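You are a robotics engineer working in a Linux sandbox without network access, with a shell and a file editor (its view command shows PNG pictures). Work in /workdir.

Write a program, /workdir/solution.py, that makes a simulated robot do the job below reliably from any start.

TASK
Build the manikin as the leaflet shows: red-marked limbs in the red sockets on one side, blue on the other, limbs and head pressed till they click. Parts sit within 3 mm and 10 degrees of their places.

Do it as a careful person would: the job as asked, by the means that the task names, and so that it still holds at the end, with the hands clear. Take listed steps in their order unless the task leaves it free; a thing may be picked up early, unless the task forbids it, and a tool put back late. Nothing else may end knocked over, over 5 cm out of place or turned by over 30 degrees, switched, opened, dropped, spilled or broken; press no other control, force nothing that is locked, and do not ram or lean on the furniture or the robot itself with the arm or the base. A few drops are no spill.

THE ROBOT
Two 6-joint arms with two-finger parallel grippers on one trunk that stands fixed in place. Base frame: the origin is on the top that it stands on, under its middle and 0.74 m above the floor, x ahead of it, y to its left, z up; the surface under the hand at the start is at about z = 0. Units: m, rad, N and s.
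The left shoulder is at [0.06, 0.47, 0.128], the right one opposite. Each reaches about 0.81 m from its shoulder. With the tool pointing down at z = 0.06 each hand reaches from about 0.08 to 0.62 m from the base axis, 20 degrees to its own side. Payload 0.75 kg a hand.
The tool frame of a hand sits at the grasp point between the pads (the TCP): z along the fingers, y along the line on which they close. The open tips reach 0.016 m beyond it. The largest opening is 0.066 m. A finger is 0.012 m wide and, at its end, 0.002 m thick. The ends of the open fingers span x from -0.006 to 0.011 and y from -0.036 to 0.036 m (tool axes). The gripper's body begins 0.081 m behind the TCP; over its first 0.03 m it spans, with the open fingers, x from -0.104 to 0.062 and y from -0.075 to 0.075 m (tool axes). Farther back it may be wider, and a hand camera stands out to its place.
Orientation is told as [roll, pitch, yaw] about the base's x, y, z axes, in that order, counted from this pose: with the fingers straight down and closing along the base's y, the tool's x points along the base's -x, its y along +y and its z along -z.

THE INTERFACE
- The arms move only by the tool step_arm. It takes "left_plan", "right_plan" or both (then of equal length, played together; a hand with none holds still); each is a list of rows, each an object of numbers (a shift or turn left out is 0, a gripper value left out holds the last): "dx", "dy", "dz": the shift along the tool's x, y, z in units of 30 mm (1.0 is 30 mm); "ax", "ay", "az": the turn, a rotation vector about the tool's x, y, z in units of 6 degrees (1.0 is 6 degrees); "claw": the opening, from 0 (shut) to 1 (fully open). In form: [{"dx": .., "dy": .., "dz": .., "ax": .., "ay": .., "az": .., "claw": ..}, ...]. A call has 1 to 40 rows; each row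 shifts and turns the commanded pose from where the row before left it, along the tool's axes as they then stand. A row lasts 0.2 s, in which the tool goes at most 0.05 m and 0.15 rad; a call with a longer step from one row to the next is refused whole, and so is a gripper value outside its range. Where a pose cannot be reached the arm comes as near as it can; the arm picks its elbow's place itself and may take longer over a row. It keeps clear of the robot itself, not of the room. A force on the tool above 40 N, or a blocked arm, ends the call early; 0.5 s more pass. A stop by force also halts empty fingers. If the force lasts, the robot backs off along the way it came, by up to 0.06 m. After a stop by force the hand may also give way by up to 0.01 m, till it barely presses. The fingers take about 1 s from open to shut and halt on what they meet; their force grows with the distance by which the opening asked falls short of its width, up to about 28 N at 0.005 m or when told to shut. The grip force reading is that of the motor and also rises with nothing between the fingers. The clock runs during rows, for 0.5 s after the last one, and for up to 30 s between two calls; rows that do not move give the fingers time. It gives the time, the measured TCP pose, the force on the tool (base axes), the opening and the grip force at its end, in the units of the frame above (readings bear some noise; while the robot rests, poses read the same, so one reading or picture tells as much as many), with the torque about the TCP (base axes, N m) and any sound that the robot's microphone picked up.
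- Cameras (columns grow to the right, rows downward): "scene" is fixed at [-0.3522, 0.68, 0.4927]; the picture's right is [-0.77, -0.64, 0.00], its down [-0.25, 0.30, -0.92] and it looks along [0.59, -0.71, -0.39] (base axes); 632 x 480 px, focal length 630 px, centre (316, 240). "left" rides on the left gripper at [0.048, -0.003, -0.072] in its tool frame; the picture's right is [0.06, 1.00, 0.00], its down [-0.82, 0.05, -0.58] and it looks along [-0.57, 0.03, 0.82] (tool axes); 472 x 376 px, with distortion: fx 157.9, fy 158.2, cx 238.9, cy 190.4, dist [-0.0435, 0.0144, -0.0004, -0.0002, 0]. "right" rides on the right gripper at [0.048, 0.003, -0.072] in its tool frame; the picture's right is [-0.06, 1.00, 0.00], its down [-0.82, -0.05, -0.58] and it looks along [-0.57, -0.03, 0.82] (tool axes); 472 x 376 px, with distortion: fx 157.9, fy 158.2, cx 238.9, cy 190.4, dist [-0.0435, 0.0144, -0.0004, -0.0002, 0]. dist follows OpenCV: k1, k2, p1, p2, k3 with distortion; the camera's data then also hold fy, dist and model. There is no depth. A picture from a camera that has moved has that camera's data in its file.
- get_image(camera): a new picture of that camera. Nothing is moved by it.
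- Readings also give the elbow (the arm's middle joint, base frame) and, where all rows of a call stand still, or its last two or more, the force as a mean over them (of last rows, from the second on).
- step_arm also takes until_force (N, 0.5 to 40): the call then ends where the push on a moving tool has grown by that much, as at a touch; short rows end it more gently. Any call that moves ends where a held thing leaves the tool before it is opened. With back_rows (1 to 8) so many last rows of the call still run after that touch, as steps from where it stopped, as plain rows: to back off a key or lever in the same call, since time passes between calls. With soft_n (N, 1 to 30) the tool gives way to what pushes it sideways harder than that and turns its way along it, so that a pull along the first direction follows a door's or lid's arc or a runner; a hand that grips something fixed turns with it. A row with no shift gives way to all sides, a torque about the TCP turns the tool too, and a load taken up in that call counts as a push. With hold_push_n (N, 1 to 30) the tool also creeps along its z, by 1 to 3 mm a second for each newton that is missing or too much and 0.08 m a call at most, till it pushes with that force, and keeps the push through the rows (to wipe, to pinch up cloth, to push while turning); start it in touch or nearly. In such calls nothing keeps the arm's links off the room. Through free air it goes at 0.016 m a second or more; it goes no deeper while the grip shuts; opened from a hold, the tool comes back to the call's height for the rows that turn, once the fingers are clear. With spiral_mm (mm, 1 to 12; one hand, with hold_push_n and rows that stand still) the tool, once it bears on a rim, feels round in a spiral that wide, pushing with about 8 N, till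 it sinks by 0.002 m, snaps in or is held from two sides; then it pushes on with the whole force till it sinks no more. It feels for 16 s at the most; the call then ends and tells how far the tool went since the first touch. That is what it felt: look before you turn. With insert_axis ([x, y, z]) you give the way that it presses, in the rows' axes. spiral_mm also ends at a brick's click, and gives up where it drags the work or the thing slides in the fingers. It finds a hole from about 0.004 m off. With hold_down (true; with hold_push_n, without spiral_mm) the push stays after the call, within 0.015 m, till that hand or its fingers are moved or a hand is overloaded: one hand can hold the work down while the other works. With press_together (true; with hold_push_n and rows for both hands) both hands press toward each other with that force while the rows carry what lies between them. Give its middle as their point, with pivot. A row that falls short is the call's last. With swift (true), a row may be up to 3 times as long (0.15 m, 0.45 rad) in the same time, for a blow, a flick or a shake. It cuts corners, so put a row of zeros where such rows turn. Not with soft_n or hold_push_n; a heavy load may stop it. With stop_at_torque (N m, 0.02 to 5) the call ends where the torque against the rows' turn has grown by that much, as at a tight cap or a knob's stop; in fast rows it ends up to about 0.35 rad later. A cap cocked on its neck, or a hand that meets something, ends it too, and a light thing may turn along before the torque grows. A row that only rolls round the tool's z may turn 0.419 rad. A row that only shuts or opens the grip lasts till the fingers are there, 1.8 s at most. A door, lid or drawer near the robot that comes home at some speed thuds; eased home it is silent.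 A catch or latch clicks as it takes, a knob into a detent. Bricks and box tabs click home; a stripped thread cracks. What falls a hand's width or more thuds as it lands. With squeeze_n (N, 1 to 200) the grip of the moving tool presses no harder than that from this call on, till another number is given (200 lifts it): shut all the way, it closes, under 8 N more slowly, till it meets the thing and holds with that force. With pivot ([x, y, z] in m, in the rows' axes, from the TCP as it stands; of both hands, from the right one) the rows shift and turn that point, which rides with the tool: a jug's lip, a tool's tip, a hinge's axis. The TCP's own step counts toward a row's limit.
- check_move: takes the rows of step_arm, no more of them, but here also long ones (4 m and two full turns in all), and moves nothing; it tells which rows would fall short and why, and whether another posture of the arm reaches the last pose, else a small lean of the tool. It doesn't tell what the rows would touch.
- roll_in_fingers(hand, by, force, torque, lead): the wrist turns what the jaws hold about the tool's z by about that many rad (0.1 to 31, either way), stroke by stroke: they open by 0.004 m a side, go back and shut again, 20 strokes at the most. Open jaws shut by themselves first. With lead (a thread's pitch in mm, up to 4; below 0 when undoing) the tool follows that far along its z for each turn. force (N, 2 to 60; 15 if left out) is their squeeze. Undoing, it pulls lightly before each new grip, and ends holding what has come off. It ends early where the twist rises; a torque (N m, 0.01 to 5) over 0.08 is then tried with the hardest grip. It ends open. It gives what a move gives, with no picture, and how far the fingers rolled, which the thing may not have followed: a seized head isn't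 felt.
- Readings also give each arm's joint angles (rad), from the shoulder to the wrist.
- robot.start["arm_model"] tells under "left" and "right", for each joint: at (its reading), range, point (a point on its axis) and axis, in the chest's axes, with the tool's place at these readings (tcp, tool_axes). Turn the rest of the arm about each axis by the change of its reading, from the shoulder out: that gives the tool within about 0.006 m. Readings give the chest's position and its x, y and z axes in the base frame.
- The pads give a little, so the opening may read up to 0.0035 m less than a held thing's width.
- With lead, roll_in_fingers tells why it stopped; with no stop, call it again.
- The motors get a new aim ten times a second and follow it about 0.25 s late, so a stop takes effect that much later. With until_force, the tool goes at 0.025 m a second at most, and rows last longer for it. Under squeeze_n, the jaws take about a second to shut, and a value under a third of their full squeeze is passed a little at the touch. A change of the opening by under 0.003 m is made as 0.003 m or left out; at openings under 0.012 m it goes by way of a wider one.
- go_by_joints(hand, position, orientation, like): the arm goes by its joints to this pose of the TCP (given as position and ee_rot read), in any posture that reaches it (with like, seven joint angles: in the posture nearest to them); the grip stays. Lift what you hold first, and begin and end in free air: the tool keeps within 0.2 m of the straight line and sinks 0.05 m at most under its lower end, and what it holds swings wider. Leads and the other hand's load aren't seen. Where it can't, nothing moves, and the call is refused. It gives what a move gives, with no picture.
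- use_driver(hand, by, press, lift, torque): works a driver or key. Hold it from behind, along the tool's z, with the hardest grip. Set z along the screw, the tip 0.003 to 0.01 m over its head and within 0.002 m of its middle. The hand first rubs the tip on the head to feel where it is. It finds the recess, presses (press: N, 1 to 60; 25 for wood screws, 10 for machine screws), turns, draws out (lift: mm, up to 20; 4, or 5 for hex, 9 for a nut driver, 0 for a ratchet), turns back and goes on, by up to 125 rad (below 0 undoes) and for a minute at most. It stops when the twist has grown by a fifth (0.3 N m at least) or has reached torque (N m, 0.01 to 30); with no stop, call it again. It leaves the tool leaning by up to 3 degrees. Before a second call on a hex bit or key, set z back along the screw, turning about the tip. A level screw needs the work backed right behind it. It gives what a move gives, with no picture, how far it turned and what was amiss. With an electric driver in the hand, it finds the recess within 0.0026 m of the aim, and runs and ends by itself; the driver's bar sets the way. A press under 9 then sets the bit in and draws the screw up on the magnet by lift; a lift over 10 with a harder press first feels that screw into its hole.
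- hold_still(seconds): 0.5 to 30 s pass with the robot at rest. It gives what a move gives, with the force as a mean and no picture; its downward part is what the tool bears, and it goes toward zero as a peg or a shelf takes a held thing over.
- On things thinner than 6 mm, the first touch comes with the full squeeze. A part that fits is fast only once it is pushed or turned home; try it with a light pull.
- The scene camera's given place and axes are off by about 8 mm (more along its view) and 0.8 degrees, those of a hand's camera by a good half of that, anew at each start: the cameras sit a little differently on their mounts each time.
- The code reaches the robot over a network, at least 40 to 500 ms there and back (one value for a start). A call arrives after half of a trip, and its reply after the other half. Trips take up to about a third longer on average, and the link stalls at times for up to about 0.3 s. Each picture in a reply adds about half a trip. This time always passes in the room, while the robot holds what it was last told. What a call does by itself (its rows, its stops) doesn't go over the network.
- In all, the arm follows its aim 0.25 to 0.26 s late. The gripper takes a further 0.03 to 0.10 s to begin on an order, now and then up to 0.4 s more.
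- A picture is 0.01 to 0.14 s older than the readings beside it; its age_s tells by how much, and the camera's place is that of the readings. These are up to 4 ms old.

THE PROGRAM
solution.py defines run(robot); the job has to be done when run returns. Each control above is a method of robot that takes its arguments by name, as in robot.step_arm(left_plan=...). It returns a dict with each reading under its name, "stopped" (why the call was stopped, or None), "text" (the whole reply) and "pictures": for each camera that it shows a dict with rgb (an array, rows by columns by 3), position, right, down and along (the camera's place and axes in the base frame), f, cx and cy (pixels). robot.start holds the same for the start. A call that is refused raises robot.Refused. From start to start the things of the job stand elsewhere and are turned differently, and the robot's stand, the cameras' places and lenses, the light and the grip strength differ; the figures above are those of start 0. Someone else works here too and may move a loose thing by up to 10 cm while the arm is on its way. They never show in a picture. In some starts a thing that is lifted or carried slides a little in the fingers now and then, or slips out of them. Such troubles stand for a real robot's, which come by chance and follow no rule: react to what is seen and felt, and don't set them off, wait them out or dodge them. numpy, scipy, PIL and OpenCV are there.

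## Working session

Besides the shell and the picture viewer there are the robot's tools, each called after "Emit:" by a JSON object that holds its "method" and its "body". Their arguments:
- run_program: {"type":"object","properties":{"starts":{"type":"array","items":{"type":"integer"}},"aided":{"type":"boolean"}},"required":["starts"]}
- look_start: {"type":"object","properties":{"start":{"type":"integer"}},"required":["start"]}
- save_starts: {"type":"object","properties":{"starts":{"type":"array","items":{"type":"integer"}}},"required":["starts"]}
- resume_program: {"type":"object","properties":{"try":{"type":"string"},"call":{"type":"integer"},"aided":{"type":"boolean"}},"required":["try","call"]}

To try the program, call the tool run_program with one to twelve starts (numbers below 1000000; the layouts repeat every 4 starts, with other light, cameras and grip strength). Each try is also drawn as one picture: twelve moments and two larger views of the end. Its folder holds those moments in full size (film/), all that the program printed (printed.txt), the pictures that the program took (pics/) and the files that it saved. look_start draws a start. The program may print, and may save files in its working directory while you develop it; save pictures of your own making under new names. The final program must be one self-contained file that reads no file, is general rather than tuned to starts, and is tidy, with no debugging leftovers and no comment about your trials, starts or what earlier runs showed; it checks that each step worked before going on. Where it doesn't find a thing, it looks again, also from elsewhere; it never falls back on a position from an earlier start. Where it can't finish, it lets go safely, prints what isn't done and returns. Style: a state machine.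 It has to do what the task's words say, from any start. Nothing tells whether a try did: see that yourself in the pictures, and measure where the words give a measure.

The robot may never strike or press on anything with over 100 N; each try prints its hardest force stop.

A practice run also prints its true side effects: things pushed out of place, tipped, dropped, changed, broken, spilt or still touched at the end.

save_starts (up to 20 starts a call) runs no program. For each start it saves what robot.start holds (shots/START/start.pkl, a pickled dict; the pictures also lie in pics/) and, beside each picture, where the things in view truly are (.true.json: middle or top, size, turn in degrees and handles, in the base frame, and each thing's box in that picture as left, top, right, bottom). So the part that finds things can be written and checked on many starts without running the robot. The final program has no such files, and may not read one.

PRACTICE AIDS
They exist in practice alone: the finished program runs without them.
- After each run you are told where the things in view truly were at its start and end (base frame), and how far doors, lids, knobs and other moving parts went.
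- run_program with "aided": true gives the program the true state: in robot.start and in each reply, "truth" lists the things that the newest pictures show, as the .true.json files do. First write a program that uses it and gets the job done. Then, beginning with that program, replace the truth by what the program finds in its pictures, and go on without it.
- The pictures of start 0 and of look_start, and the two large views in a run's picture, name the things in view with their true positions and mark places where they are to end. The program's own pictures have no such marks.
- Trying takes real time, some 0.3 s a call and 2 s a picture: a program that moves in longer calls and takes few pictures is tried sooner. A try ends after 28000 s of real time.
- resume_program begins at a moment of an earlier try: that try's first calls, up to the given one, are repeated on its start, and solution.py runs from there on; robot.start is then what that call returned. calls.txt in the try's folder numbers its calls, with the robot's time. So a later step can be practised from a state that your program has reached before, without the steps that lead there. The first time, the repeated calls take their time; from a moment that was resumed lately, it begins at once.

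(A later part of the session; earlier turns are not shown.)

```bash
cd /workdir && cat src/70_job.py
```

```text
# ---------------------------------------------------------------- the job, as a state machine

SETBACKS = 10       # how many troubles are borne before giving up
TRIES = 12          # how often a hand comes at one part
PECKS = 24          # how often a part is tried at its place before all is looked at anew
PUSHES, NUDGES = 6, 4
FAIR = -0.008       # the least merit of a grasp that is worth trying
ON_TABLE, ON_ROD = spread_of(2, 0.7, 0.01, 1), spread_of(1.5, 1, 1, 3)
IN_HAND, SWUNG = spread_of(2, 2, 3, 3), spread_of(2, 2, 8, 8)


def sits(where, seat):
    """Whether a part has dropped into a seat."""
    off = inv(seat) @ where
    return norm(off[:2, 3]) < 0.006 and abs(off[2, 3]) < 0.01 and tilt_of(off) < 20 * DEG


class Job(Shop):
    """Each state does one step, checks it, and gives the next state."""

    def __init__(self, robot):
        super().__init__(robot)
        self.random = np.random.default_rng(0)
        self.calibrated, self.setbacks, self.views = False, 0, []
        self.checked, self.faults = [], []      # the parts that are done with, and what is amiss with them
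        self.tried = []                         # hands with the tool's axes, as they were used on the present part
        self.name = self.arm = self.way = self.turn = None
        self.grasp = self.held = None           # how the present part is to be taken, and how it is held
        self.carries = self.pecks = self.pushes = self.heard = 0

    @property
    def part(self):
        return PARTS[self.name]

    def run(self):
        state = self.begin
        while state:
            try:
                state = state()
            except Trouble as trouble:
                state = self.recover(trouble)
        for line in self.faults + [f"the {name} is not in its place" for name in PARTS if name not in self.built]:
            print("Not done:", line)

    def recover(self, trouble):
        print(f"Trouble: {trouble}")
        self.setbacks += 1
        return self.survey if self.setbacks <= SETBACKS else self.finish if self.setbacks <= SETBACKS + 2 else None

    def begin(self):
        for arm in self.arms:
            self.rise(arm)
        self.things["unknown"] = UNKNOWN
        return self.survey

    def survey(self):
        """Looks at the table from all round, and finds what stands on it."""
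        for arm in self.arms:
            self.park(arm)
        self.things["unknown"] = UNKNOWN
        jitter = self.random.uniform(-1, 1, (len(OUTLOOKS), 6)) * (self.setbacks > 0)
        self.views = [view for arm in self.arms if not arm.load for view in self.tour(arm, jitter)]
        if not self.calibrated:
            self.calibrated = calibrate(self.views, [arm.rig for arm in self.arms])
            if not self.calibrated:
                raise Trouble("the pictures have too little in common to calibrate the arms")
        missing = set(self.locate(self.views))
        if missing - set(PARTS):
            raise Trouble(f"not found: {', '.join(missing - set(PARTS))}")
        self.upset |= missing
        return self.seek

    def seek(self):
        """Finds the parts that may have fallen: roughly in the survey's views, and then with close ones."""
        fallen = [name for name in self.standing() if name in self.upset]
        for name in fallen:
            self.locate_fallen(name, self.views)
        del self.things["unknown"]
        for name in fallen:
            thing, holder = self.things[name], PARTS[name].holder
            top = np.r_[apply(thing.pose, thing.middle)[:2], apply(thing.pose, thing.corners)[:, 2].max() + 0.005]
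            for arm in (arm for arm in self.arms if not arm.load):
                self.views += self.spy(arm, top, (35, 55, 75))
                self.park(arm)
            if not self.locate_fallen(name, self.views):
                raise Trouble(f"not found: {name}")
            if name == self.name and sits(thing.pose, self.place_of(name)):
                self.built.append(name)
            elif holder and sits(thing.pose, self.things[holder].pose @ STOWED[name]):
                self.stowed.append(name)
            elif tilt_of(thing.pose) < 5 * DEG and abs(thing.pose[2, 3]) < 0.003:
                thing.pose = flat_pose(*thing.pose[:2, 3], 0, bearing(thing.pose[:3, 0]))
                self.upset.remove(name)
        return self.carry if self.hands() else self.check if self.built != self.checked else self.choose

    def uses(self, arm, tool):
        """How often the hand has been tried on the part in about this way."""
        return sum(side == arm.side and norm(rotvec(R.T @ tool[:3, :3])) < 15 * DEG for side, R in self.tried)

    def way_to_place(self, room, grasp, tightest=0.0):
        place, rise = self.place_of(self.name), self.part.rise
        options = [(turn, placing(room, place @ turn @ grasp.tool, grasp.width, rise), grasp) for turn in self.part.turns]
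        return best_way(options, tightest=tightest)

    def final_grasps(self, arm):
        """The grasps by which a hand can put the part in its place."""
        room = Room(arm.rig, self.scene(self.name))
        ways = [(grasp, self.way_to_place(room, grasp)[1]) for grasp in self.part.grasps(False)]
        return [grasp._replace(cost=way.clearance - way.merit, clearance=way.clearance) for grasp, way in ways if way.merit > FAIR]

    def tiers(self, arm):
        """Lists of a hand's grasps: final ones, spare ones after which the part has to change hands once, or twice, and any."""
        def every_turn(grasps):
            return [grasp._replace(tool=turn @ grasp.tool, cost=grasp.cost + 0.003 * self.uses(arm, turn @ grasp.tool))
                    for grasp, turn in product(grasps, self.part.turns)]

        yield every_turn(self.final_grasps(arm))
        spares = self.part.grasps(True)
        for later in (self.some(grasps, 20) for grasps in islice(self.tiers(self.other(arm)), 2)):
            yield every_turn(spare for spare in spares if any(beside(spare, later, 0.007)))
        yield every_turn(spares)

    def some(self, items, count):
        return [items[i] for i in self.random.permutation(len(items))[:count]]

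    def best_pick(self, where, tier):
        """The best hand with its grasp for the part in some pose, from a list of grasps for each hand, and the way."""
        rooms = [Room(arm.rig, self.scene(self.name)) for arm in self.arms]
        return best_way((((arm, grasp), picking(room, where, grasp, 0.035), grasp)
                         for arm, room, grasps in zip(self.arms, rooms, tier) for grasp in grasps), FAIR, 0.001)

    def choose(self):
        """Finds a hand and a grasp for the next part; if it can be, one by which it is also placed."""
        if len(self.built) == len(PARTS):
            return self.square
        self.name = list(PARTS)[len(self.built)]
        self.heard, self.pushes = len(self.sounds), 0
        for tier in zip(*map(self.tiers, self.arms)):
            label, self.way = self.best_pick(self.things[self.name].pose, tier)
            if label:
                self.arm, self.grasp = label
                return self.reach
        raise Trouble(f"no grasp for the {self.name}")

    def reach(self):
        """Brings the open fingers round the part, looking at it on the way."""
        arm, name, views = self.arm, self.name, []
        self.tried.append((arm.side, self.grasp.tool[:3, :3]))
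        if len(self.tried) > TRIES:
            raise Trouble(f"the {name} has been tried too often")
        self.open(arm, self.grasp.opening)
        if not self.bring(arm, self.way.postures[0]):
            return self.offer if self.hands() else self.choose
        free = name in self.upset and name not in self.stowed
        spread = IN_HAND if free else spread_of(2, 1, 2 if name in self.stowed else 0.7, 2)
        for stop, wide in ((BACK, spread_of(4, 4, 6, 6) if free else spread_of(5, 1, 0.7, 5)), (pose(), None)):
            arm.move(self.thing(name).pose @ self.grasp.tool @ stop, 0.012)
            views.append(self.look(arm))
            unfit = self.refit(views, {name: spread}, wide)
            if unfit or marks_merit(self.thing(name), views) < -0.1:
                arm.move(self.thing(name).pose @ self.grasp.tool @ BACK, 0.012)
                return self.doubt(unfit)
        arm.settle(self.thing(name).pose @ self.grasp.tool, 0.001, 4)
        return self.take_over if self.hands() else self.take

    def doubt(self, unfit):
        """Deals with a part that is not as it seemed from afar."""
        if self.name == "chest" and not unfit and not self.hands():
            self.things["chest"].pose = self.things["chest"].pose @ flat_pose(0, 0, 0, np.pi)
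            return self.choose
        if len(self.tried) > 1:
            self.loosen()
        raise Trouble(f"the {self.name} does not stand as it seemed to")

    def loosen(self):
        """From now on the present part may be anywhere."""
        self.upset.add(self.name)
        self.stowed = [name for name in self.stowed if name != self.name]

    def close(self, squeeze):
        """Shuts the fingers; tells whether they have met the part."""
        arm, thing = self.arm, self.thing(self.name)
        self.loosen()
        arm.grip(0, squeeze_n=squeeze)
        met = abs(arm.opening + 0.002 - self.grasp.width) < 0.005
        if met:
            self.other(arm).load, arm.load = None, thing.at(inv(arm.tool) @ thing.pose)
            self.held, self.carries = self.grasp, 0
        return met

    def let_go(self, arm, opening):
        arm.load = None
        arm.grip(opening)
        arm.move(arm.tool @ BACK)

    def take(self):
        """Grips and lifts the part; a limb is drawn from its holder with a light grip, so that its peg doesn't jam."""
        arm, thing, tool = self.arm, self.things[self.name], self.arm.tool
        holder = self.part.holder if self.name in self.stowed else None
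        if self.close(4 if holder else 200):
            arm.move(shifted(arm.tool, UP * 0.022), 0.003)
            arm.grip(0, squeeze_n=200)
            arm.move(shifted(arm.tool, UP * 0.013), 0.005)
            view, lift = self.look(arm), arm.tool @ inv(tool)
            if self.rising(thing, lift, view) > -0.05 and not (holder and self.rising(self.laden(holder), lift, view) > 0.05):
                self.refit([view], {self.name: IN_HAND}, SWUNG)
                if holder:
                    self.refit([view], {holder: ON_TABLE}, spread_of(6, 0.7, 0.01, 5))
                return self.carry
            arm.move(tool, 0.003)
        self.let_go(arm, self.grasp.opening)
        raise Trouble(f"the {self.name} has not come away in the fingers")

    def rising(self, thing, lift, view):
        """How much better a thing fits the view if it has risen with the hand than if it has stayed."""
        scene = self.scene(thing.name, *self.borne(thing.name))
        stayed, risen = (search((thing.at(T @ thing.pose), IN_HAND, thing.middle), [view], scene, SWUNG).score for T in (pose(), lift))
        return max(risen, FITS) - max(stayed, FITS)

    def carry(self):
        """Takes the part to its place, unless it is held badly for that."""
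        arm = self.arm = self.hands()[self.name]
        self.carries, self.pecks = self.carries + 1, 0
        if self.held.final and self.carries < 3:
            room = Room(arm.rig, self.scene(self.name))
            self.turn, self.way = self.way_to_place(room, Grasp(inv(arm.load.pose), self.held.width), -0.002)
            if self.way.postures is not None and self.bring(arm, self.way.postures[0]):
                return self.align
        return self.regrasp

    def regrasp(self):
        """Stands the held part on a spot where it can be taken by a final grasp; a limb can't stand."""
        arm = self.hands()[self.name]
        self.park(self.other(arm))
        if not self.part.holder and len(self.tried) < TRIES:
            finals = [next(self.tiers(each)) for each in self.arms]
            spots = islice(self.spots(arm, np.zeros(2000)), 30)
            if self.lay_down(arm, (spot for spot in spots if self.best_pick(spot[0], finals)[1].merit > 0.002)):
                return self.choose
        return self.offer

    def meetings(self, giver, grasps):
        """Random places in free air at which the other hand can take the held part by one of the grasps."""
        room, taker = self.room(giver), self.other(giver)
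        for _ in range(6000 * bool(grasps)):
            turn = Rotation.random(random_state=self.random).as_matrix()
            tool = pose(self.random.uniform((0.05, -0.2, 0.1), (0.3, 0.2, 0.35)), turn)
            where = tool @ giver.load.pose
            if giver.rig.postures(tool) and taker.rig.postures(where @ self.some(grasps, 1)[0].tool):
                held = clear_way([(room, tool), (room, tool @ BACK)], Grasp(tool, 0, clearance=WIDE), 0.035)
                if held.postures is not None:
                    space = Room(taker.rig, self.scene(self.name) + arm_things(giver.rig, held.postures[0], giver.opening))
                    grasp, way = best_way(((grasp, picking(space, where, grasp, 0), grasp) for grasp in grasps), FAIR, 0.001)
                    if grasp:
                        yield held.postures[0], grasp, way

    def offer(self):
        """Holds the part out to the other hand, so that this can take it by a better grasp."""
        giver = self.hands()[self.name]
        taker, held = self.other(giver), Grasp(inv(giver.load.pose), self.held.width)
        self.park(taker)
        for grasps in self.tiers(taker) if len(self.tried) < TRIES and self.name != "neck" else []:
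            meetings = islice(self.meetings(giver, self.some(list(beside(held, grasps, 0.004)), 60)), 12)
            for q, grasp, way in sorted(meetings, key=lambda meeting: -meeting[2].merit)[:3]:
                if self.bring(giver, q):
                    giver.settle(giver.rig.tool(q), 0.003, 2)
                    self.arm, self.grasp, self.way = taker, grasp, way
                    return self.reach
        self.rid(giver)
        raise Trouble(f"the {self.name} had to be laid down")

    def spots(self, arm, leans):
        """Random poses on free spots of the table in which the held part, leaning so far, can be left; each with its way."""
        room, thing = self.room(arm), arm.load
        for lean in leans:
            x, y, yaw, roll = self.random.uniform((0.05, -0.3, -np.pi, -np.pi), (0.35, 0.3, np.pi, np.pi))
            where = flat_pose(x, y, 0, yaw) @ pose(rotation=rot((lean, 0, 0)) @ rot(UP * roll))
            where = shifted(where, UP * (0.002 - apply(where, thing.corners)[:, 2].min()))
            if room.tree.query(apply(where, thing.middle))[0] > thing.radius + 0.015:
                way = clear_way(placing(room, where @ inv(thing.pose), self.held.opening, 0.02), Grasp(where, 0), 0.005)
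                if way.postures is not None:
                    yield where, way

    def lay_down(self, arm, spots):
        """Leaves the held part on one of the spots; tells whether it could be brought to any."""
        for where, way in islice(spots, 6):
            if self.bring(arm, way.postures[0]):
                arm.settle(where @ inv(arm.load.pose), 0.002, 2)
                self.things[self.name].pose = where
                self.let_go(arm, self.held.opening)
                return True
        return False

    def rid(self, arm):
        """Lays the held part down anywhere: a limb as flat, and another part as upright as it can be."""
        leans = (np.pi / 2 if self.part.holder else 0) + np.linspace(0, 1, 3000) ** 2 * self.random.uniform(-np.pi, np.pi, 3000)
        if not self.lay_down(arm, self.spots(arm, leans)):
            raise Trouble(f"no room to lay the {self.name} down")

    def take_over(self):
        """Grips the part that the other hand holds out; that one lets go and draws back."""
        arm, giver, width = self.arm, self.other(self.arm), self.held.width
        if not self.close(200):
            self.let_go(arm, self.grasp.opening)
            raise Trouble(f"the {arm.side} hand has missed the {self.name}")
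        self.let_go(giver, width + SLACK)
        if self.refit([self.look(each) for each in self.arms], {self.name: IN_HAND}, SWUNG):
            raise Trouble(f"the {self.name} does not show in the hand")
        return self.carry

    def over(self, height):
        """The tool's pose that holds the part so far above its place."""
        return shifted(self.place_of(self.name) @ self.turn @ inv(self.arm.load.pose), UP * height)

    def offset(self):
        """How far the held part is from its place."""
        return (self.arm.tool @ self.arm.load.pose - self.place_of(self.name))[:3, 3]

    def mouth(self):
        """Where the part first meets its host: a socket's mouth, or the tip of the rod."""
        return self.place_of(self.name)[:3, 3] + UP * (0 if self.part.holder else self.part.rise)

    def with_hosts(self, spread):
        """The spreads of the part and of what is to bear it."""
        return {self.name: spread, self.part.host: ON_ROD, "stand": ON_TABLE}

    def fit_joint(self, views, scale, wide=None):
        """Measures the held part and its host; tells whether both show."""
        spreads = self.with_hosts(IN_HAND)
        unfit = self.refit(views, {name: scale * spread for name, spread in spreads.items()}, wide, self.mouth())
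        return self.name not in unfit and len(unfit) < len(spreads) - 1

    def align(self):
        """Holds the part over its place, while the other hand's camera looks from two sides."""
        arm, part = self.arm, self.part
        arm.move(self.over(part.rise + 0.008))
        view = self.look(arm)
        target, elevations = (self.mouth() + UP * 0.002, (25, 40, 55)) if part.holder else (self.mouth() - UP * 0.004, (8, 20, 32))
        later = [thing for q in self.way.postures[1:] for thing in arm_things(arm.rig, q, self.held.width + SLACK)]
        if not self.fit_joint([view] + self.spy(self.other(arm), target, elevations, [view.pose[:3, 3]], later), 1, SWUNG):
            raise Trouble(f"the {self.name} or its place does not show")
        return self.insert if self.can_lower() else self.regrasp

    def can_lower(self):
        """Whether the part, as it now lies in the fingers, can still be lowered to its place."""
        stops = placing(Room(self.arm.rig, self.scene(self.name)), self.over(0), self.held.width, self.part.rise)
        return clear_way(stops, Grasp(self.over(0), self.held.width), tightest=-0.003).postures is not None

    def insert(self):
        """One try at lowering the part onto the rod or into the socket; later tries aim farther from the middle."""
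        arm, part = self.arm, self.part
        self.pecks += 1
        if self.pecks > PECKS:
            raise Trouble(f"the {self.name} does not go in")
        arm.settle(self.over(part.rise + 0.006), 0.0015, 2)
        for _ in range(2):
            arm.settle(self.over(part.rise + 0.003), 0.0008, 4)
            if not self.fit_joint([self.look(each) for each in self.arms], 0.3):
                break
            if norm(self.offset()[:2]) < 0.0008:
                break
        if not self.can_lower():
            return self.align
        aside = rot(UP * 2.4 * self.pecks) @ (0.0006 * np.sqrt(self.pecks - 1), 0, 0)
        arm.settle(shifted(self.over(part.rise + 0.002), aside), 0.0007, 6)
        self.heard, height = len(self.sounds), part.rise + 0.002
        while height > 0 and self.offset()[2] - height < part.give and arm.force[2] < 22:
            height = max(0.0, height - (0.004 if height > part.rise - 0.014 else 0.02))
            arm.move(shifted(self.over(height), aside * (height > part.rise - 0.008)), 0.004, touching=True)
        return self.press if self.depth() > 0.002 else self.withdraw

    def depth(self):
        return self.part.rise - self.offset()[2]

    def has_clicked(self):
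        return any("snap" in sound or "click" in sound for sound in self.sounds[self.heard:])

    def withdraw(self):
        arm = self.arm
        arm.move(shifted(arm.tool, UP * (self.depth() + 0.007)), 0.005, touching=True)
        return self.insert if self.pecks % 3 else self.align

    def press(self):
        """Presses the held part down, the harder the less it gives, but gently till it is surely in."""
        arm, part, force, width = self.arm, self.part, 4, self.arm.opening
        seated, point = shifted(arm.tool, -UP * self.offset()[2]), self.place_of(self.name)[:3, 3]
        while not self.has_clicked() and self.offset()[2] > (-0.003 if part.clicks else 0.001) and arm.opening > width - 0.001:
            height = self.offset()[2]
            q = arm.rig.solve(shifted(seated, UP * max(0.0, height - 0.008)), arm.q)
            if force > (part.firm if self.depth() > part.entry else 4) or q is None or not arm.lean(q, point, force):
                break
            force += 3 * (self.offset()[2] > height - 0.002)
        arm.lean(arm.q, point, 0)
        if part.clicks and not self.has_clicked():       # it may have slid or swung in the fingers instead
            if not self.fit_joint([self.look(each) for each in self.arms], 0.7, spread_of(1, 4, 6, 1)):
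                return self.withdraw
        is_in = self.depth() > part.entry and norm(self.offset()[:2]) < 0.003 + 0.1 * self.depth()
        return self.release if is_in or self.has_clicked() else self.withdraw

    def release(self):
        self.things[self.name].pose = self.place_of(self.name) @ self.turn
        self.built.append(self.name)
        self.let_go(self.arm, self.held.width + SLACK)
        return self.check

    def seat(self):
        """The part's place, turned as the part is."""
        return flat_pose(*self.place_of(self.name)[:3, 3], bearing(self.things[self.name].pose[:3, 0]))

    def standing_out(self):
        """How far the spot to push on is from where it belongs."""
        return apply(self.things[self.name].pose, self.part.spot) - apply(self.seat(), self.part.spot)

    def check(self):
        """Makes sure that the part sits in its place and, if it should, has clicked."""
        part, thing = self.part, self.things[self.name]
        spreads = self.with_hosts(spread_of(0.6, 3, 6 if part.clicks else 1, 3))
        views = [self.look(arm) for arm in self.arms]
        if self.name in self.refit(views, spreads) and not self.has_clicked():
            self.park(self.arm)
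            views += self.spy(self.other(self.arm), apply(thing.pose, part.spot) + UP * 0.005, (8, 20, 32))
            if self.name in self.refit(views, spreads) and part.clicks:
                self.built.remove(self.name)
                raise Trouble(f"the {self.name} has not stayed in its place")
        if not (self.has_clicked() if part.clicks else self.standing_out()[2] < 0.0025):
            if self.pushes < PUSHES:
                return self.push
            self.faults.append(f"the {self.name} is not pressed home")
        thing.pose = self.seat()
        self.checked.append(self.name)
        self.tried = []
        return self.choose

    def come(self, ways, opening):
        """Brings an empty hand to the start of the best untried way, each a tool's pose with stops; gives that hand and pose."""
        rooms = {arm: Room(arm.rig, self.scene()).having(opening) for arm in self.arms}
        label, way = best_way((((arm, tool), [(rooms[arm], stop) for stop in stops], Grasp(tool, 0))
                               for arm, (tool, stops) in product(self.arms, ways) if not self.uses(arm, tool)), 0.0)
        if label is None:
            return None, None
        arm, tool = label
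        self.tried.append((arm.side, tool[:3, :3]))
        self.open(arm, opening)
        return label if self.bring(arm, way.postures[0]) else (None, None)

    def push(self):
        """Presses the part home with the tips of the shut fingers; one that leans is drawn upright by them."""
        self.pushes += 1
        above = [shifted(self.seat(), self.standing_out() + UP * height) for height in (0.03, 0.012)]
        arm, tool = self.come([(tool, [where @ tool for where in above]) for tool in self.part.pushes()], 0)
        if not arm:
            return self.check
        self.arm = arm
        self.refit([self.look(arm)], self.with_hosts(spread_of(1, 2, 1, 1)))
        home, spot, out = self.seat() @ tool, apply(self.seat(), self.part.spot), self.standing_out()
        arm.settle(shifted(home, out + UP * 0.006), 0.0012, 3)
        arm.move(shifted(home, out * FLAT), 0.003, touching=True)
        drift = np.zeros(3)
        for force in range(4, 40 if self.part.clicks else 15, 4):
            target = shifted(home, out * FLAT * max(1 - force / 6, -0.35))
            rocking = rot(UP * 0.6 * force) @ (0.0005 * (self.pushes - 1), 0, 0)
            q = arm.rig.solve(shifted(target, drift + rocking), arm.q)
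            if q is None or self.has_clicked() or (arm.tool - home)[2, 3] < -0.008 or arm.force[2] > 30 or not arm.lean(q, spot, force):
                break
            drift += 0.6 * (target - arm.tool)[:3, 3] * FLAT
        arm.lean(arm.q, spot, 0)
        arm.move(shifted(arm.tool, UP * 0.03))
        return self.check

    def askew(self, arm):
        """Measures how far the chest, with the arms on it, is turned against the stand."""
        self.refit([self.look(arm)], {"chest": ON_ROD, "stand": ON_TABLE}, spread_of(0.7, 0.7, 0.7, 4))
        return bearing((inv(self.place_of("chest")) @ self.things["chest"].pose)[:3, 0])

    def square(self):
        """Turns the chest, which has play on the rod, square to the stand: the fingers close in on the raised forearm."""
        home, beyond = self.place_of("chest") @ PARTS["red arm"].place, 0.0
        arm, tool = self.come([(tool, [home @ tool @ BACK, home @ tool]) for tool in FOREARM], FULL_OPENING)
        if arm:
            for nudge in range(NUDGES):
                askew = self.askew(arm)
                if abs(askew) < 1.2 * DEG:
                    break
                beyond = np.clip(beyond - askew * bool(nudge), -4 * DEG, 4 * DEG)
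                arm.settle(self.place_of("chest") @ flat_pose(0, 0, 0, beyond) @ PARTS["red arm"].place @ tool, 0.001, 3)
                arm.grip(FOREARM_WIDTH + 0.002)
                arm.grip(FULL_OPENING)
            arm.move(home @ tool @ BACK)
        return self.finish

    def finish(self):
        """Lays down what a hand may still hold, and takes the hands clear."""
        for arm in self.hands().values():
            self.rid(arm)
        for arm in self.arms:
            self.park(arm)


def run(robot):
    Job(robot).run()
```

```bash
cd /workdir && cat src/30_arm.py src/50_shop.py
```

```text
# ---------------------------------------------------------------- moving an arm

FULL_OPENING = 0.066
STIFFNESS = np.array([90, 205, 220, 45, 95, 30])        # of each joint, in N m a radian
FRICTION = np.array([0.25, 0.33, 0.42, 0.15, 0.12, 0.22]) * DEG       # how far each joint trails its aim


def step_row(A, B):
    step = inv(A) @ B
    values = np.r_[step[:3, 3] / 0.03, rotvec(step[:3, :3]) / (6 * DEG)]
    return dict(zip(("dx", "dy", "dz", "ax", "ay", "az"), map(float, values)))


def eased(steps):
    """Shares of a way that is so many full steps long, with short steps at both ends."""
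    count = int(np.ceil(steps)) + min(3, int(2 * steps))
    speeds = np.minimum(np.minimum(np.arange(1, count + 1), np.arange(count, 0, -1)), 2.5) if count else np.ones(1)
    return np.cumsum(speeds) / speeds.sum()


class Link:
    """The robot, and all that it has heard."""

    def __init__(self, robot):
        self.robot, self.sounds = robot, []
        self.arms = [Arm(self, side) for side in SIDES]

    def call(self, control, **arguments):
        try:
            return getattr(self.robot, control)(**arguments)
        except self.robot.Refused as refusal:
            raise Trouble(f"the robot refuses: {refusal}")

    def step(self, **arguments):
        reply = self.call("step_arm", **arguments)
        self.sounds += [line for line in reply["text"].splitlines() if line.startswith("heard")]
        for arm in self.arms:       # a resting arm creeps, too
            arm.read(reply)
        for arm in self.arms:
            if arm.load and (arm.opening < 0.006 or f"({arm.side} hand): the held thing left" in reply["text"]):
                lost, arm.load = arm.load, None
                for each in self.arms:
                    each.sent, each.rest = None, each.q
                raise Trouble(f"the {lost.name} has slipped out of the fingers")
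        return reply


class Arm:
    """Moves one arm along paths of joint readings, making up for its sag and friction."""

    def __init__(self, link, side):
        self.link, self.side = link, side
        self.rig = Rig(link.robot.start, side)
        self.chain = self.rig.chain
        self.read(link.robot.start)
        self.rest = self.q          # where it would come to rest without friction
        self.sent = None            # where it was sent, while something may hold it back
        self.load = None            # the thing in the fingers, posed in the tool's frame

    def read(self, reply):
        position, angles, joints, self.opening, self.force = (
            reply[f"{self.side}_{key}"] for key in ("position", "ee_rot", "joint angles", "gripper_width", "ft_force"))
        self.q = self.chain.refined(np.array(joints)[self.chain.used], pose(position, aim(angles[2], -angles[1], angles[0])))
        self.stopped = reply.get("stopped")

    @property
    def goal(self):
        return self.q if self.sent is None else self.sent

    @property
    def tool(self):
        return self.rig.tool(self.q)

    def sag(self, q):
        T, points, axes = self.chain.forward(q)
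        levers = np.cross(axes, T[:3, 3] - 0.12 * T[:3, 2] - points)[:, 2]
        return levers * (0, 0.036, 0.029, 0.09, 0.035, 0)

    def send(self, rows, **options):
        """Plays rows; tells whether all of them were played."""
        reply = self.link.step(**{self.side + "_plan": rows}, **options)
        return not self.stopped and "out of reach" not in reply["text"]

    def follow(self, path, touching=False):
        """Passes one set of joint readings a row; tells whether all the rows were played.

        In free air the next move starts from where the arm has got to; in touch, from where it was sent.
        """
        for first in range(0, len(path), 38):
            before = self.goal
            lag = self.rest - before
            aims = [before + self.sag(before) + lag]
            for q in path[first:first + 38]:
                lag = np.clip(lag + q - before, -FRICTION, FRICTION)
                aims.append(q + self.sag(q) + lag)
                before = q
            poses = [self.chain.forward(q)[0] for q in aims]
            done = self.send([step_row(a, b) for a, b in zip(poses, poses[1:])] + [{}])
            self.sent = before if done and touching else None
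            self.rest = self.goal + lag * done
            if not done:
                return False
        return True

    def line(self, target, step):
        """Joint readings along the straight way to the target, or None."""
        q = self.goal
        start, path = self.rig.tool(q), []
        way = gap(target, start)
        for share in eased(max(norm(way[:3]) / step, norm(way[3:]) / min(0.12, 5 * step))):
            q = self.rig.solve(between(start, target, share), q)
            if q is None:
                return None
            path.append(q)
        return path

    def move(self, target, step=0.01, touching=False):
        path = self.line(target, step)
        return path is not None and self.follow(path, touching)

    def legs(self, corners, step):
        """Joint readings along straight ways from corner to corner, easing in and out of each."""
        path = []
        for start, goal in zip(corners, corners[1:]):
            tools = [self.rig.tool(q) for q in np.linspace(start, goal, 9)]
            ways = np.array([gap(a, b) for a, b in zip(tools, tools[1:])])
            pace = max(8 * norm(ways[:, :3]).max() / step, 8 * norm(ways[:, 3:]).max() / 0.12, np.abs(goal - start).max() / 0.16)
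            path += [start + share * (goal - start) for share in eased(pace) if pace]
        return path

    def settle(self, target, tolerance=0.0007, tries=6):
        """Creeps up on a pose nearby; gives the distance that is left."""
        for turn in range(tries + 1):
            miss = gap(target, self.tool)
            left = max(norm(miss[:3] * (1, 1, 0.6)), 0.05 * norm(miss[3:]))
            if left < tolerance * (1 + 0.1 * turn) or turn == tries or not self.move(target):
                return left

    def lean(self, q, point, force):
        """Aims so far beyond these joint readings that the hand presses straight down on a point with that force."""
        _, points, axes = self.rig.true.forward(q)
        goal = q + np.cross(axes, point - points) @ (-force * UP) / STIFFNESS
        return self.follow(np.linspace(self.goal, goal, int(np.abs(goal - self.goal).max() / 0.04) + 3)[1:], True)

    def grip(self, opening, **options):
        self.send([{"claw": float(np.clip(opening / FULL_OPENING, 0, 1))}, {}], **options)

    def look(self):
        picture = self.link.call("get_image", camera=self.side)["pictures"][self.side]
        return View(picture, self.rig, self.q, self.opening)


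# ---------------------------------------------------------------- what is known, and the moves that rely on it

SEARCH_ORDER = ("leaflet", "stand", "red holder", "blue holder", "chest", "pelvis", "waist", "head", "neck",
                "red leg", "blue leg", "red arm", "blue arm")


class Shop:
    """The two arms and the things around them."""

    def __init__(self, robot):
        link = Link(robot)
        self.arms, self.sounds = link.arms, link.sounds
        self.things = {name: Thing(name, shape, pose(-UP), 0.012 if name == "leaflet" else 0.004) for name, shape in SHAPES.items()}
        self.things["trunk"] = Thing("trunk", TRUNK, pose(), 0.012)
        self.built, self.stowed = [], list(STOWED)
        self.upset = set()      # parts that may no longer stand upright
        for name, where in STOWED.items():
            self.things[name].pose = self.things[PARTS[name].holder].pose @ where

    def other(self, arm):
        return self.arms[1 - self.arms.index(arm)]

    def hands(self):
        return {arm.load.name: arm for arm in self.arms if arm.load}

    def standing(self):
        """The names of what stands on the table by itself."""
        return [name for name in SEARCH_ORDER if name not in [*self.built, *self.stowed, *self.hands()]]

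    def thing(self, name):
        """A thing where it now is, which may be in a hand."""
        arm = self.hands().get(name)
        return arm.load.at(arm.tool @ arm.load.pose) if arm else self.things[name]

    def scene(self, *left_out):
        return [self.thing(name) for name in self.things if name not in left_out]

    def obstacles(self, arm):
        other = self.other(arm)
        return self.scene(arm.load and arm.load.name) + arm_things(other.rig, other.q, other.opening)

    def room(self, arm, more=()):
        return Room(arm.rig, [*self.obstacles(arm), *more]).having(arm.opening, arm.load)

    def borne(self, name):
        """The names of the parts that stand on a thing."""
        return ([part for part in self.built if name in ("stand", PARTS[part].host)]
                + [limb for limb in self.stowed if PARTS[limb].holder == name])

    def laden(self, name, apart=()):
        """A thing together with what it bears, but for parts that are taken apart with what these bear."""
        left_out = [part for other in self.borne(name) if other in apart for part in [other, *self.borne(other)]]
        return joined(self.things[name], [self.things[part] for part in self.borne(name) if part not in left_out])

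    def put(self, name, where):
        """Notes a thing's pose; what it bears goes with it."""
        change = where @ inv(self.things[name].pose)
        for part in self.borne(name):
            self.things[part].pose = change @ self.things[part].pose
        self.things[name].pose = where

    def place_of(self, name):
        return self.things[PARTS[name].host].pose @ PARTS[name].place

    def look(self, arm):
        view, other = arm.look(), self.other(arm)
        view.other_arm = arm_things(other.rig, other.q, other.opening)
        view.tools = {arm: view.tool, other: other.tool}
        return view

    def locate(self, views):
        """Finds anew all that stands upright on the table; gives the names of what doesn't."""
        field, missing = Field(views), []
        for name in self.standing():
            before = self.things[name].pose
            self.put(name, pose())
            found = None if name in self.upset else field.find(self.laden(name), before)
            if found and found.score > FOUND:
                self.put(name, found.pose)
                field.claim(self.laden(name))
            else:
                self.put(name, pose(-UP))
                missing.append(name)
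        return missing

    def locate_fallen(self, name, views):
        """Notes where a part most likely lies; tells whether it surely is there."""
        holder = PARTS[name].holder
        seats = [self.place_of(name)] + ([self.things[holder].pose @ STOWED[name]] if holder else [])
        found = Field(views, self.scene(name, "unknown")).find_fallen(self.things[name].at(pose()), seats)
        self.things[name].pose = found.pose
        return found.score > FOUND

    def refit(self, views, spreads, wide=None, focus=None):
        """Corrects the poses of the named things, which may be in a hand; gives the names of those that don't fit.

        The first of them is searched for within the wide spread, if there is one.
        """
        guesses, hands = [], self.hands()
        for view in views:
            view.then = {name: view.tools[arm] @ inv(arm.tool) for name, arm in hands.items()}
        for name, spread in spreads.items():
            if name in hands:
                guesses.append((self.thing(name), spread, inv(hands[name].load.pose)[:3, 3]))
            else:
                guesses.append((self.laden(name, spreads), spread, np.zeros(3)))
        scene = self.scene(*spreads, *(part for name in spreads for part in self.borne(name)))
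        if wide is not None:
            found = search(guesses[0], views, scene + [guess[0] for guess in guesses[1:]], wide)
            guesses[0] = (guesses[0][0].at(found.pose), *guesses[0][1:])
        fits = dict(zip(spreads, fit(guesses, views, scene, focus=focus)))
        for name in (name for name in SEARCH_ORDER if name in fits and fits[name].score > FITS):
            if name in hands:
                hands[name].load.pose = inv(hands[name].tool) @ fits[name].pose
            else:
                self.put(name, fits[name].pose)
        return [name for name in fits if fits[name].score <= FITS]

    def watch(self):
        """Looks whether all things still stand where they stood."""
        views = [self.look(arm) for arm in self.arms]
        for name in self.standing():
            if name not in {"leaflet", *self.upset} and any(has_moved(self.things[name], view, self.scene(name)) for view in views):
                raise Trouble(f"the {name} has been moved")

    def travel(self, arm, q, watchful=False):
        """Takes the arm to these joint readings on a free way; tells whether it got there."""
        goal = arm.rig.tool(q)
        for _ in range(3):
            room = self.room(arm)
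            corners = room.route(room.porch(arm.q), room.porch(q))
            if corners is None:
                return False
            path = arm.legs([arm.q, corners[0]], 0.012) + arm.legs(corners, 0.035) + arm.legs([corners[-1], q], 0.012)
            near = next((i for i, step in enumerate(path) if norm((arm.rig.tool(step) - goal)[:3, 3]) < 0.15), 0)
            for piece, last in ((path[:near], False), (path[near:], True)) if watchful and near else [(path, True)]:
                if watchful:
                    self.watch()
                if not arm.follow(piece, touching=not last):
                    break
            if arm.stopped:
                raise Trouble(f"the {arm.side} arm has met something")
            if norm(gap(goal, arm.tool) * (1, 1, 1, 0.2, 0.2, 0.2)) < 0.02 and np.abs(arm.q - q).max() < 0.2:
                return True
        return False

    def rise(self, arm):
        """Lifts the hand straight out of the things, leaning it towards its shoulder as far as the reach demands."""
        tool = arm.tool
        axis = np.cross(unit((tool[:3, 3] - arm.chain.points[1]) * FLAT), UP)
        for lean in np.arange(0, 61, 10) * DEG if tool[2, 3] < 0.335 else []:
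            path = arm.line(nudged(tool, np.r_[0, 0, 0.345 - tool[2, 3], axis * lean]), 0.02)
            if path is not None:
                arm.follow(path)
                break

    def park(self, arm):
        q = arm.rig.postures(outlook(arm.rig, *ASIDE))[0]
        if np.abs(arm.q - q).max() > 0.15 and not self.travel(arm, q):
            raise Trouble(f"the {arm.side} arm finds no way aside")

    def bring(self, arm, q):
        """Travels watchfully, with the other arm out of the way unless it holds something out."""
        if not self.other(arm).load:
            self.park(self.other(arm))
        return self.travel(arm, q, watchful=True)

    def open(self, arm, opening):
        """Sets the empty fingers, where there is room for that."""
        if abs(arm.opening - opening) > 0.003:
            room = self.room(arm)
            if min(room.having(width).clearance(arm.q) for width in np.linspace(arm.opening, opening, 5)) < 0.004:
                self.travel(arm, room.porch(arm.q))
                if room.having(opening).clearance(arm.q) < 0.004:
                    self.park(arm)
            arm.grip(opening)

    def tour(self, arm, jitter):
        """Views from all the outlooks."""
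        views = []
        self.open(arm, FULL_OPENING)
        for place in OUTLOOKS + jitter * np.array([0.03, 0.03, 0, 15, 8, 15]):
            if any(self.travel(arm, q) for q in arm.rig.postures(outlook(arm.rig, *place))[:1]):
                arm.send([{}])
                views.append(self.look(arm))
        self.park(arm)
        return views

    def spy(self, arm, target, elevations, eyes=(), keep_clear=()):
        """Up to two close views of a point, from directions that cross."""
        self.open(arm, FULL_OPENING)
        points, views = target + loft([(0, 0.005)], sides=6), []
        for _ in range(2):
            options = viewpoints(arm, self.room(arm, keep_clear), points, self.obstacles(arm), (0.115, 0.15, 0.2), elevations,
                                 [view.pose[:3, 3] for view in views] or eyes)
            if any(self.travel(arm, q) for q in islice(options, 4)):
                arm.send([{}])
                views.append(self.look(arm))
        return views
```

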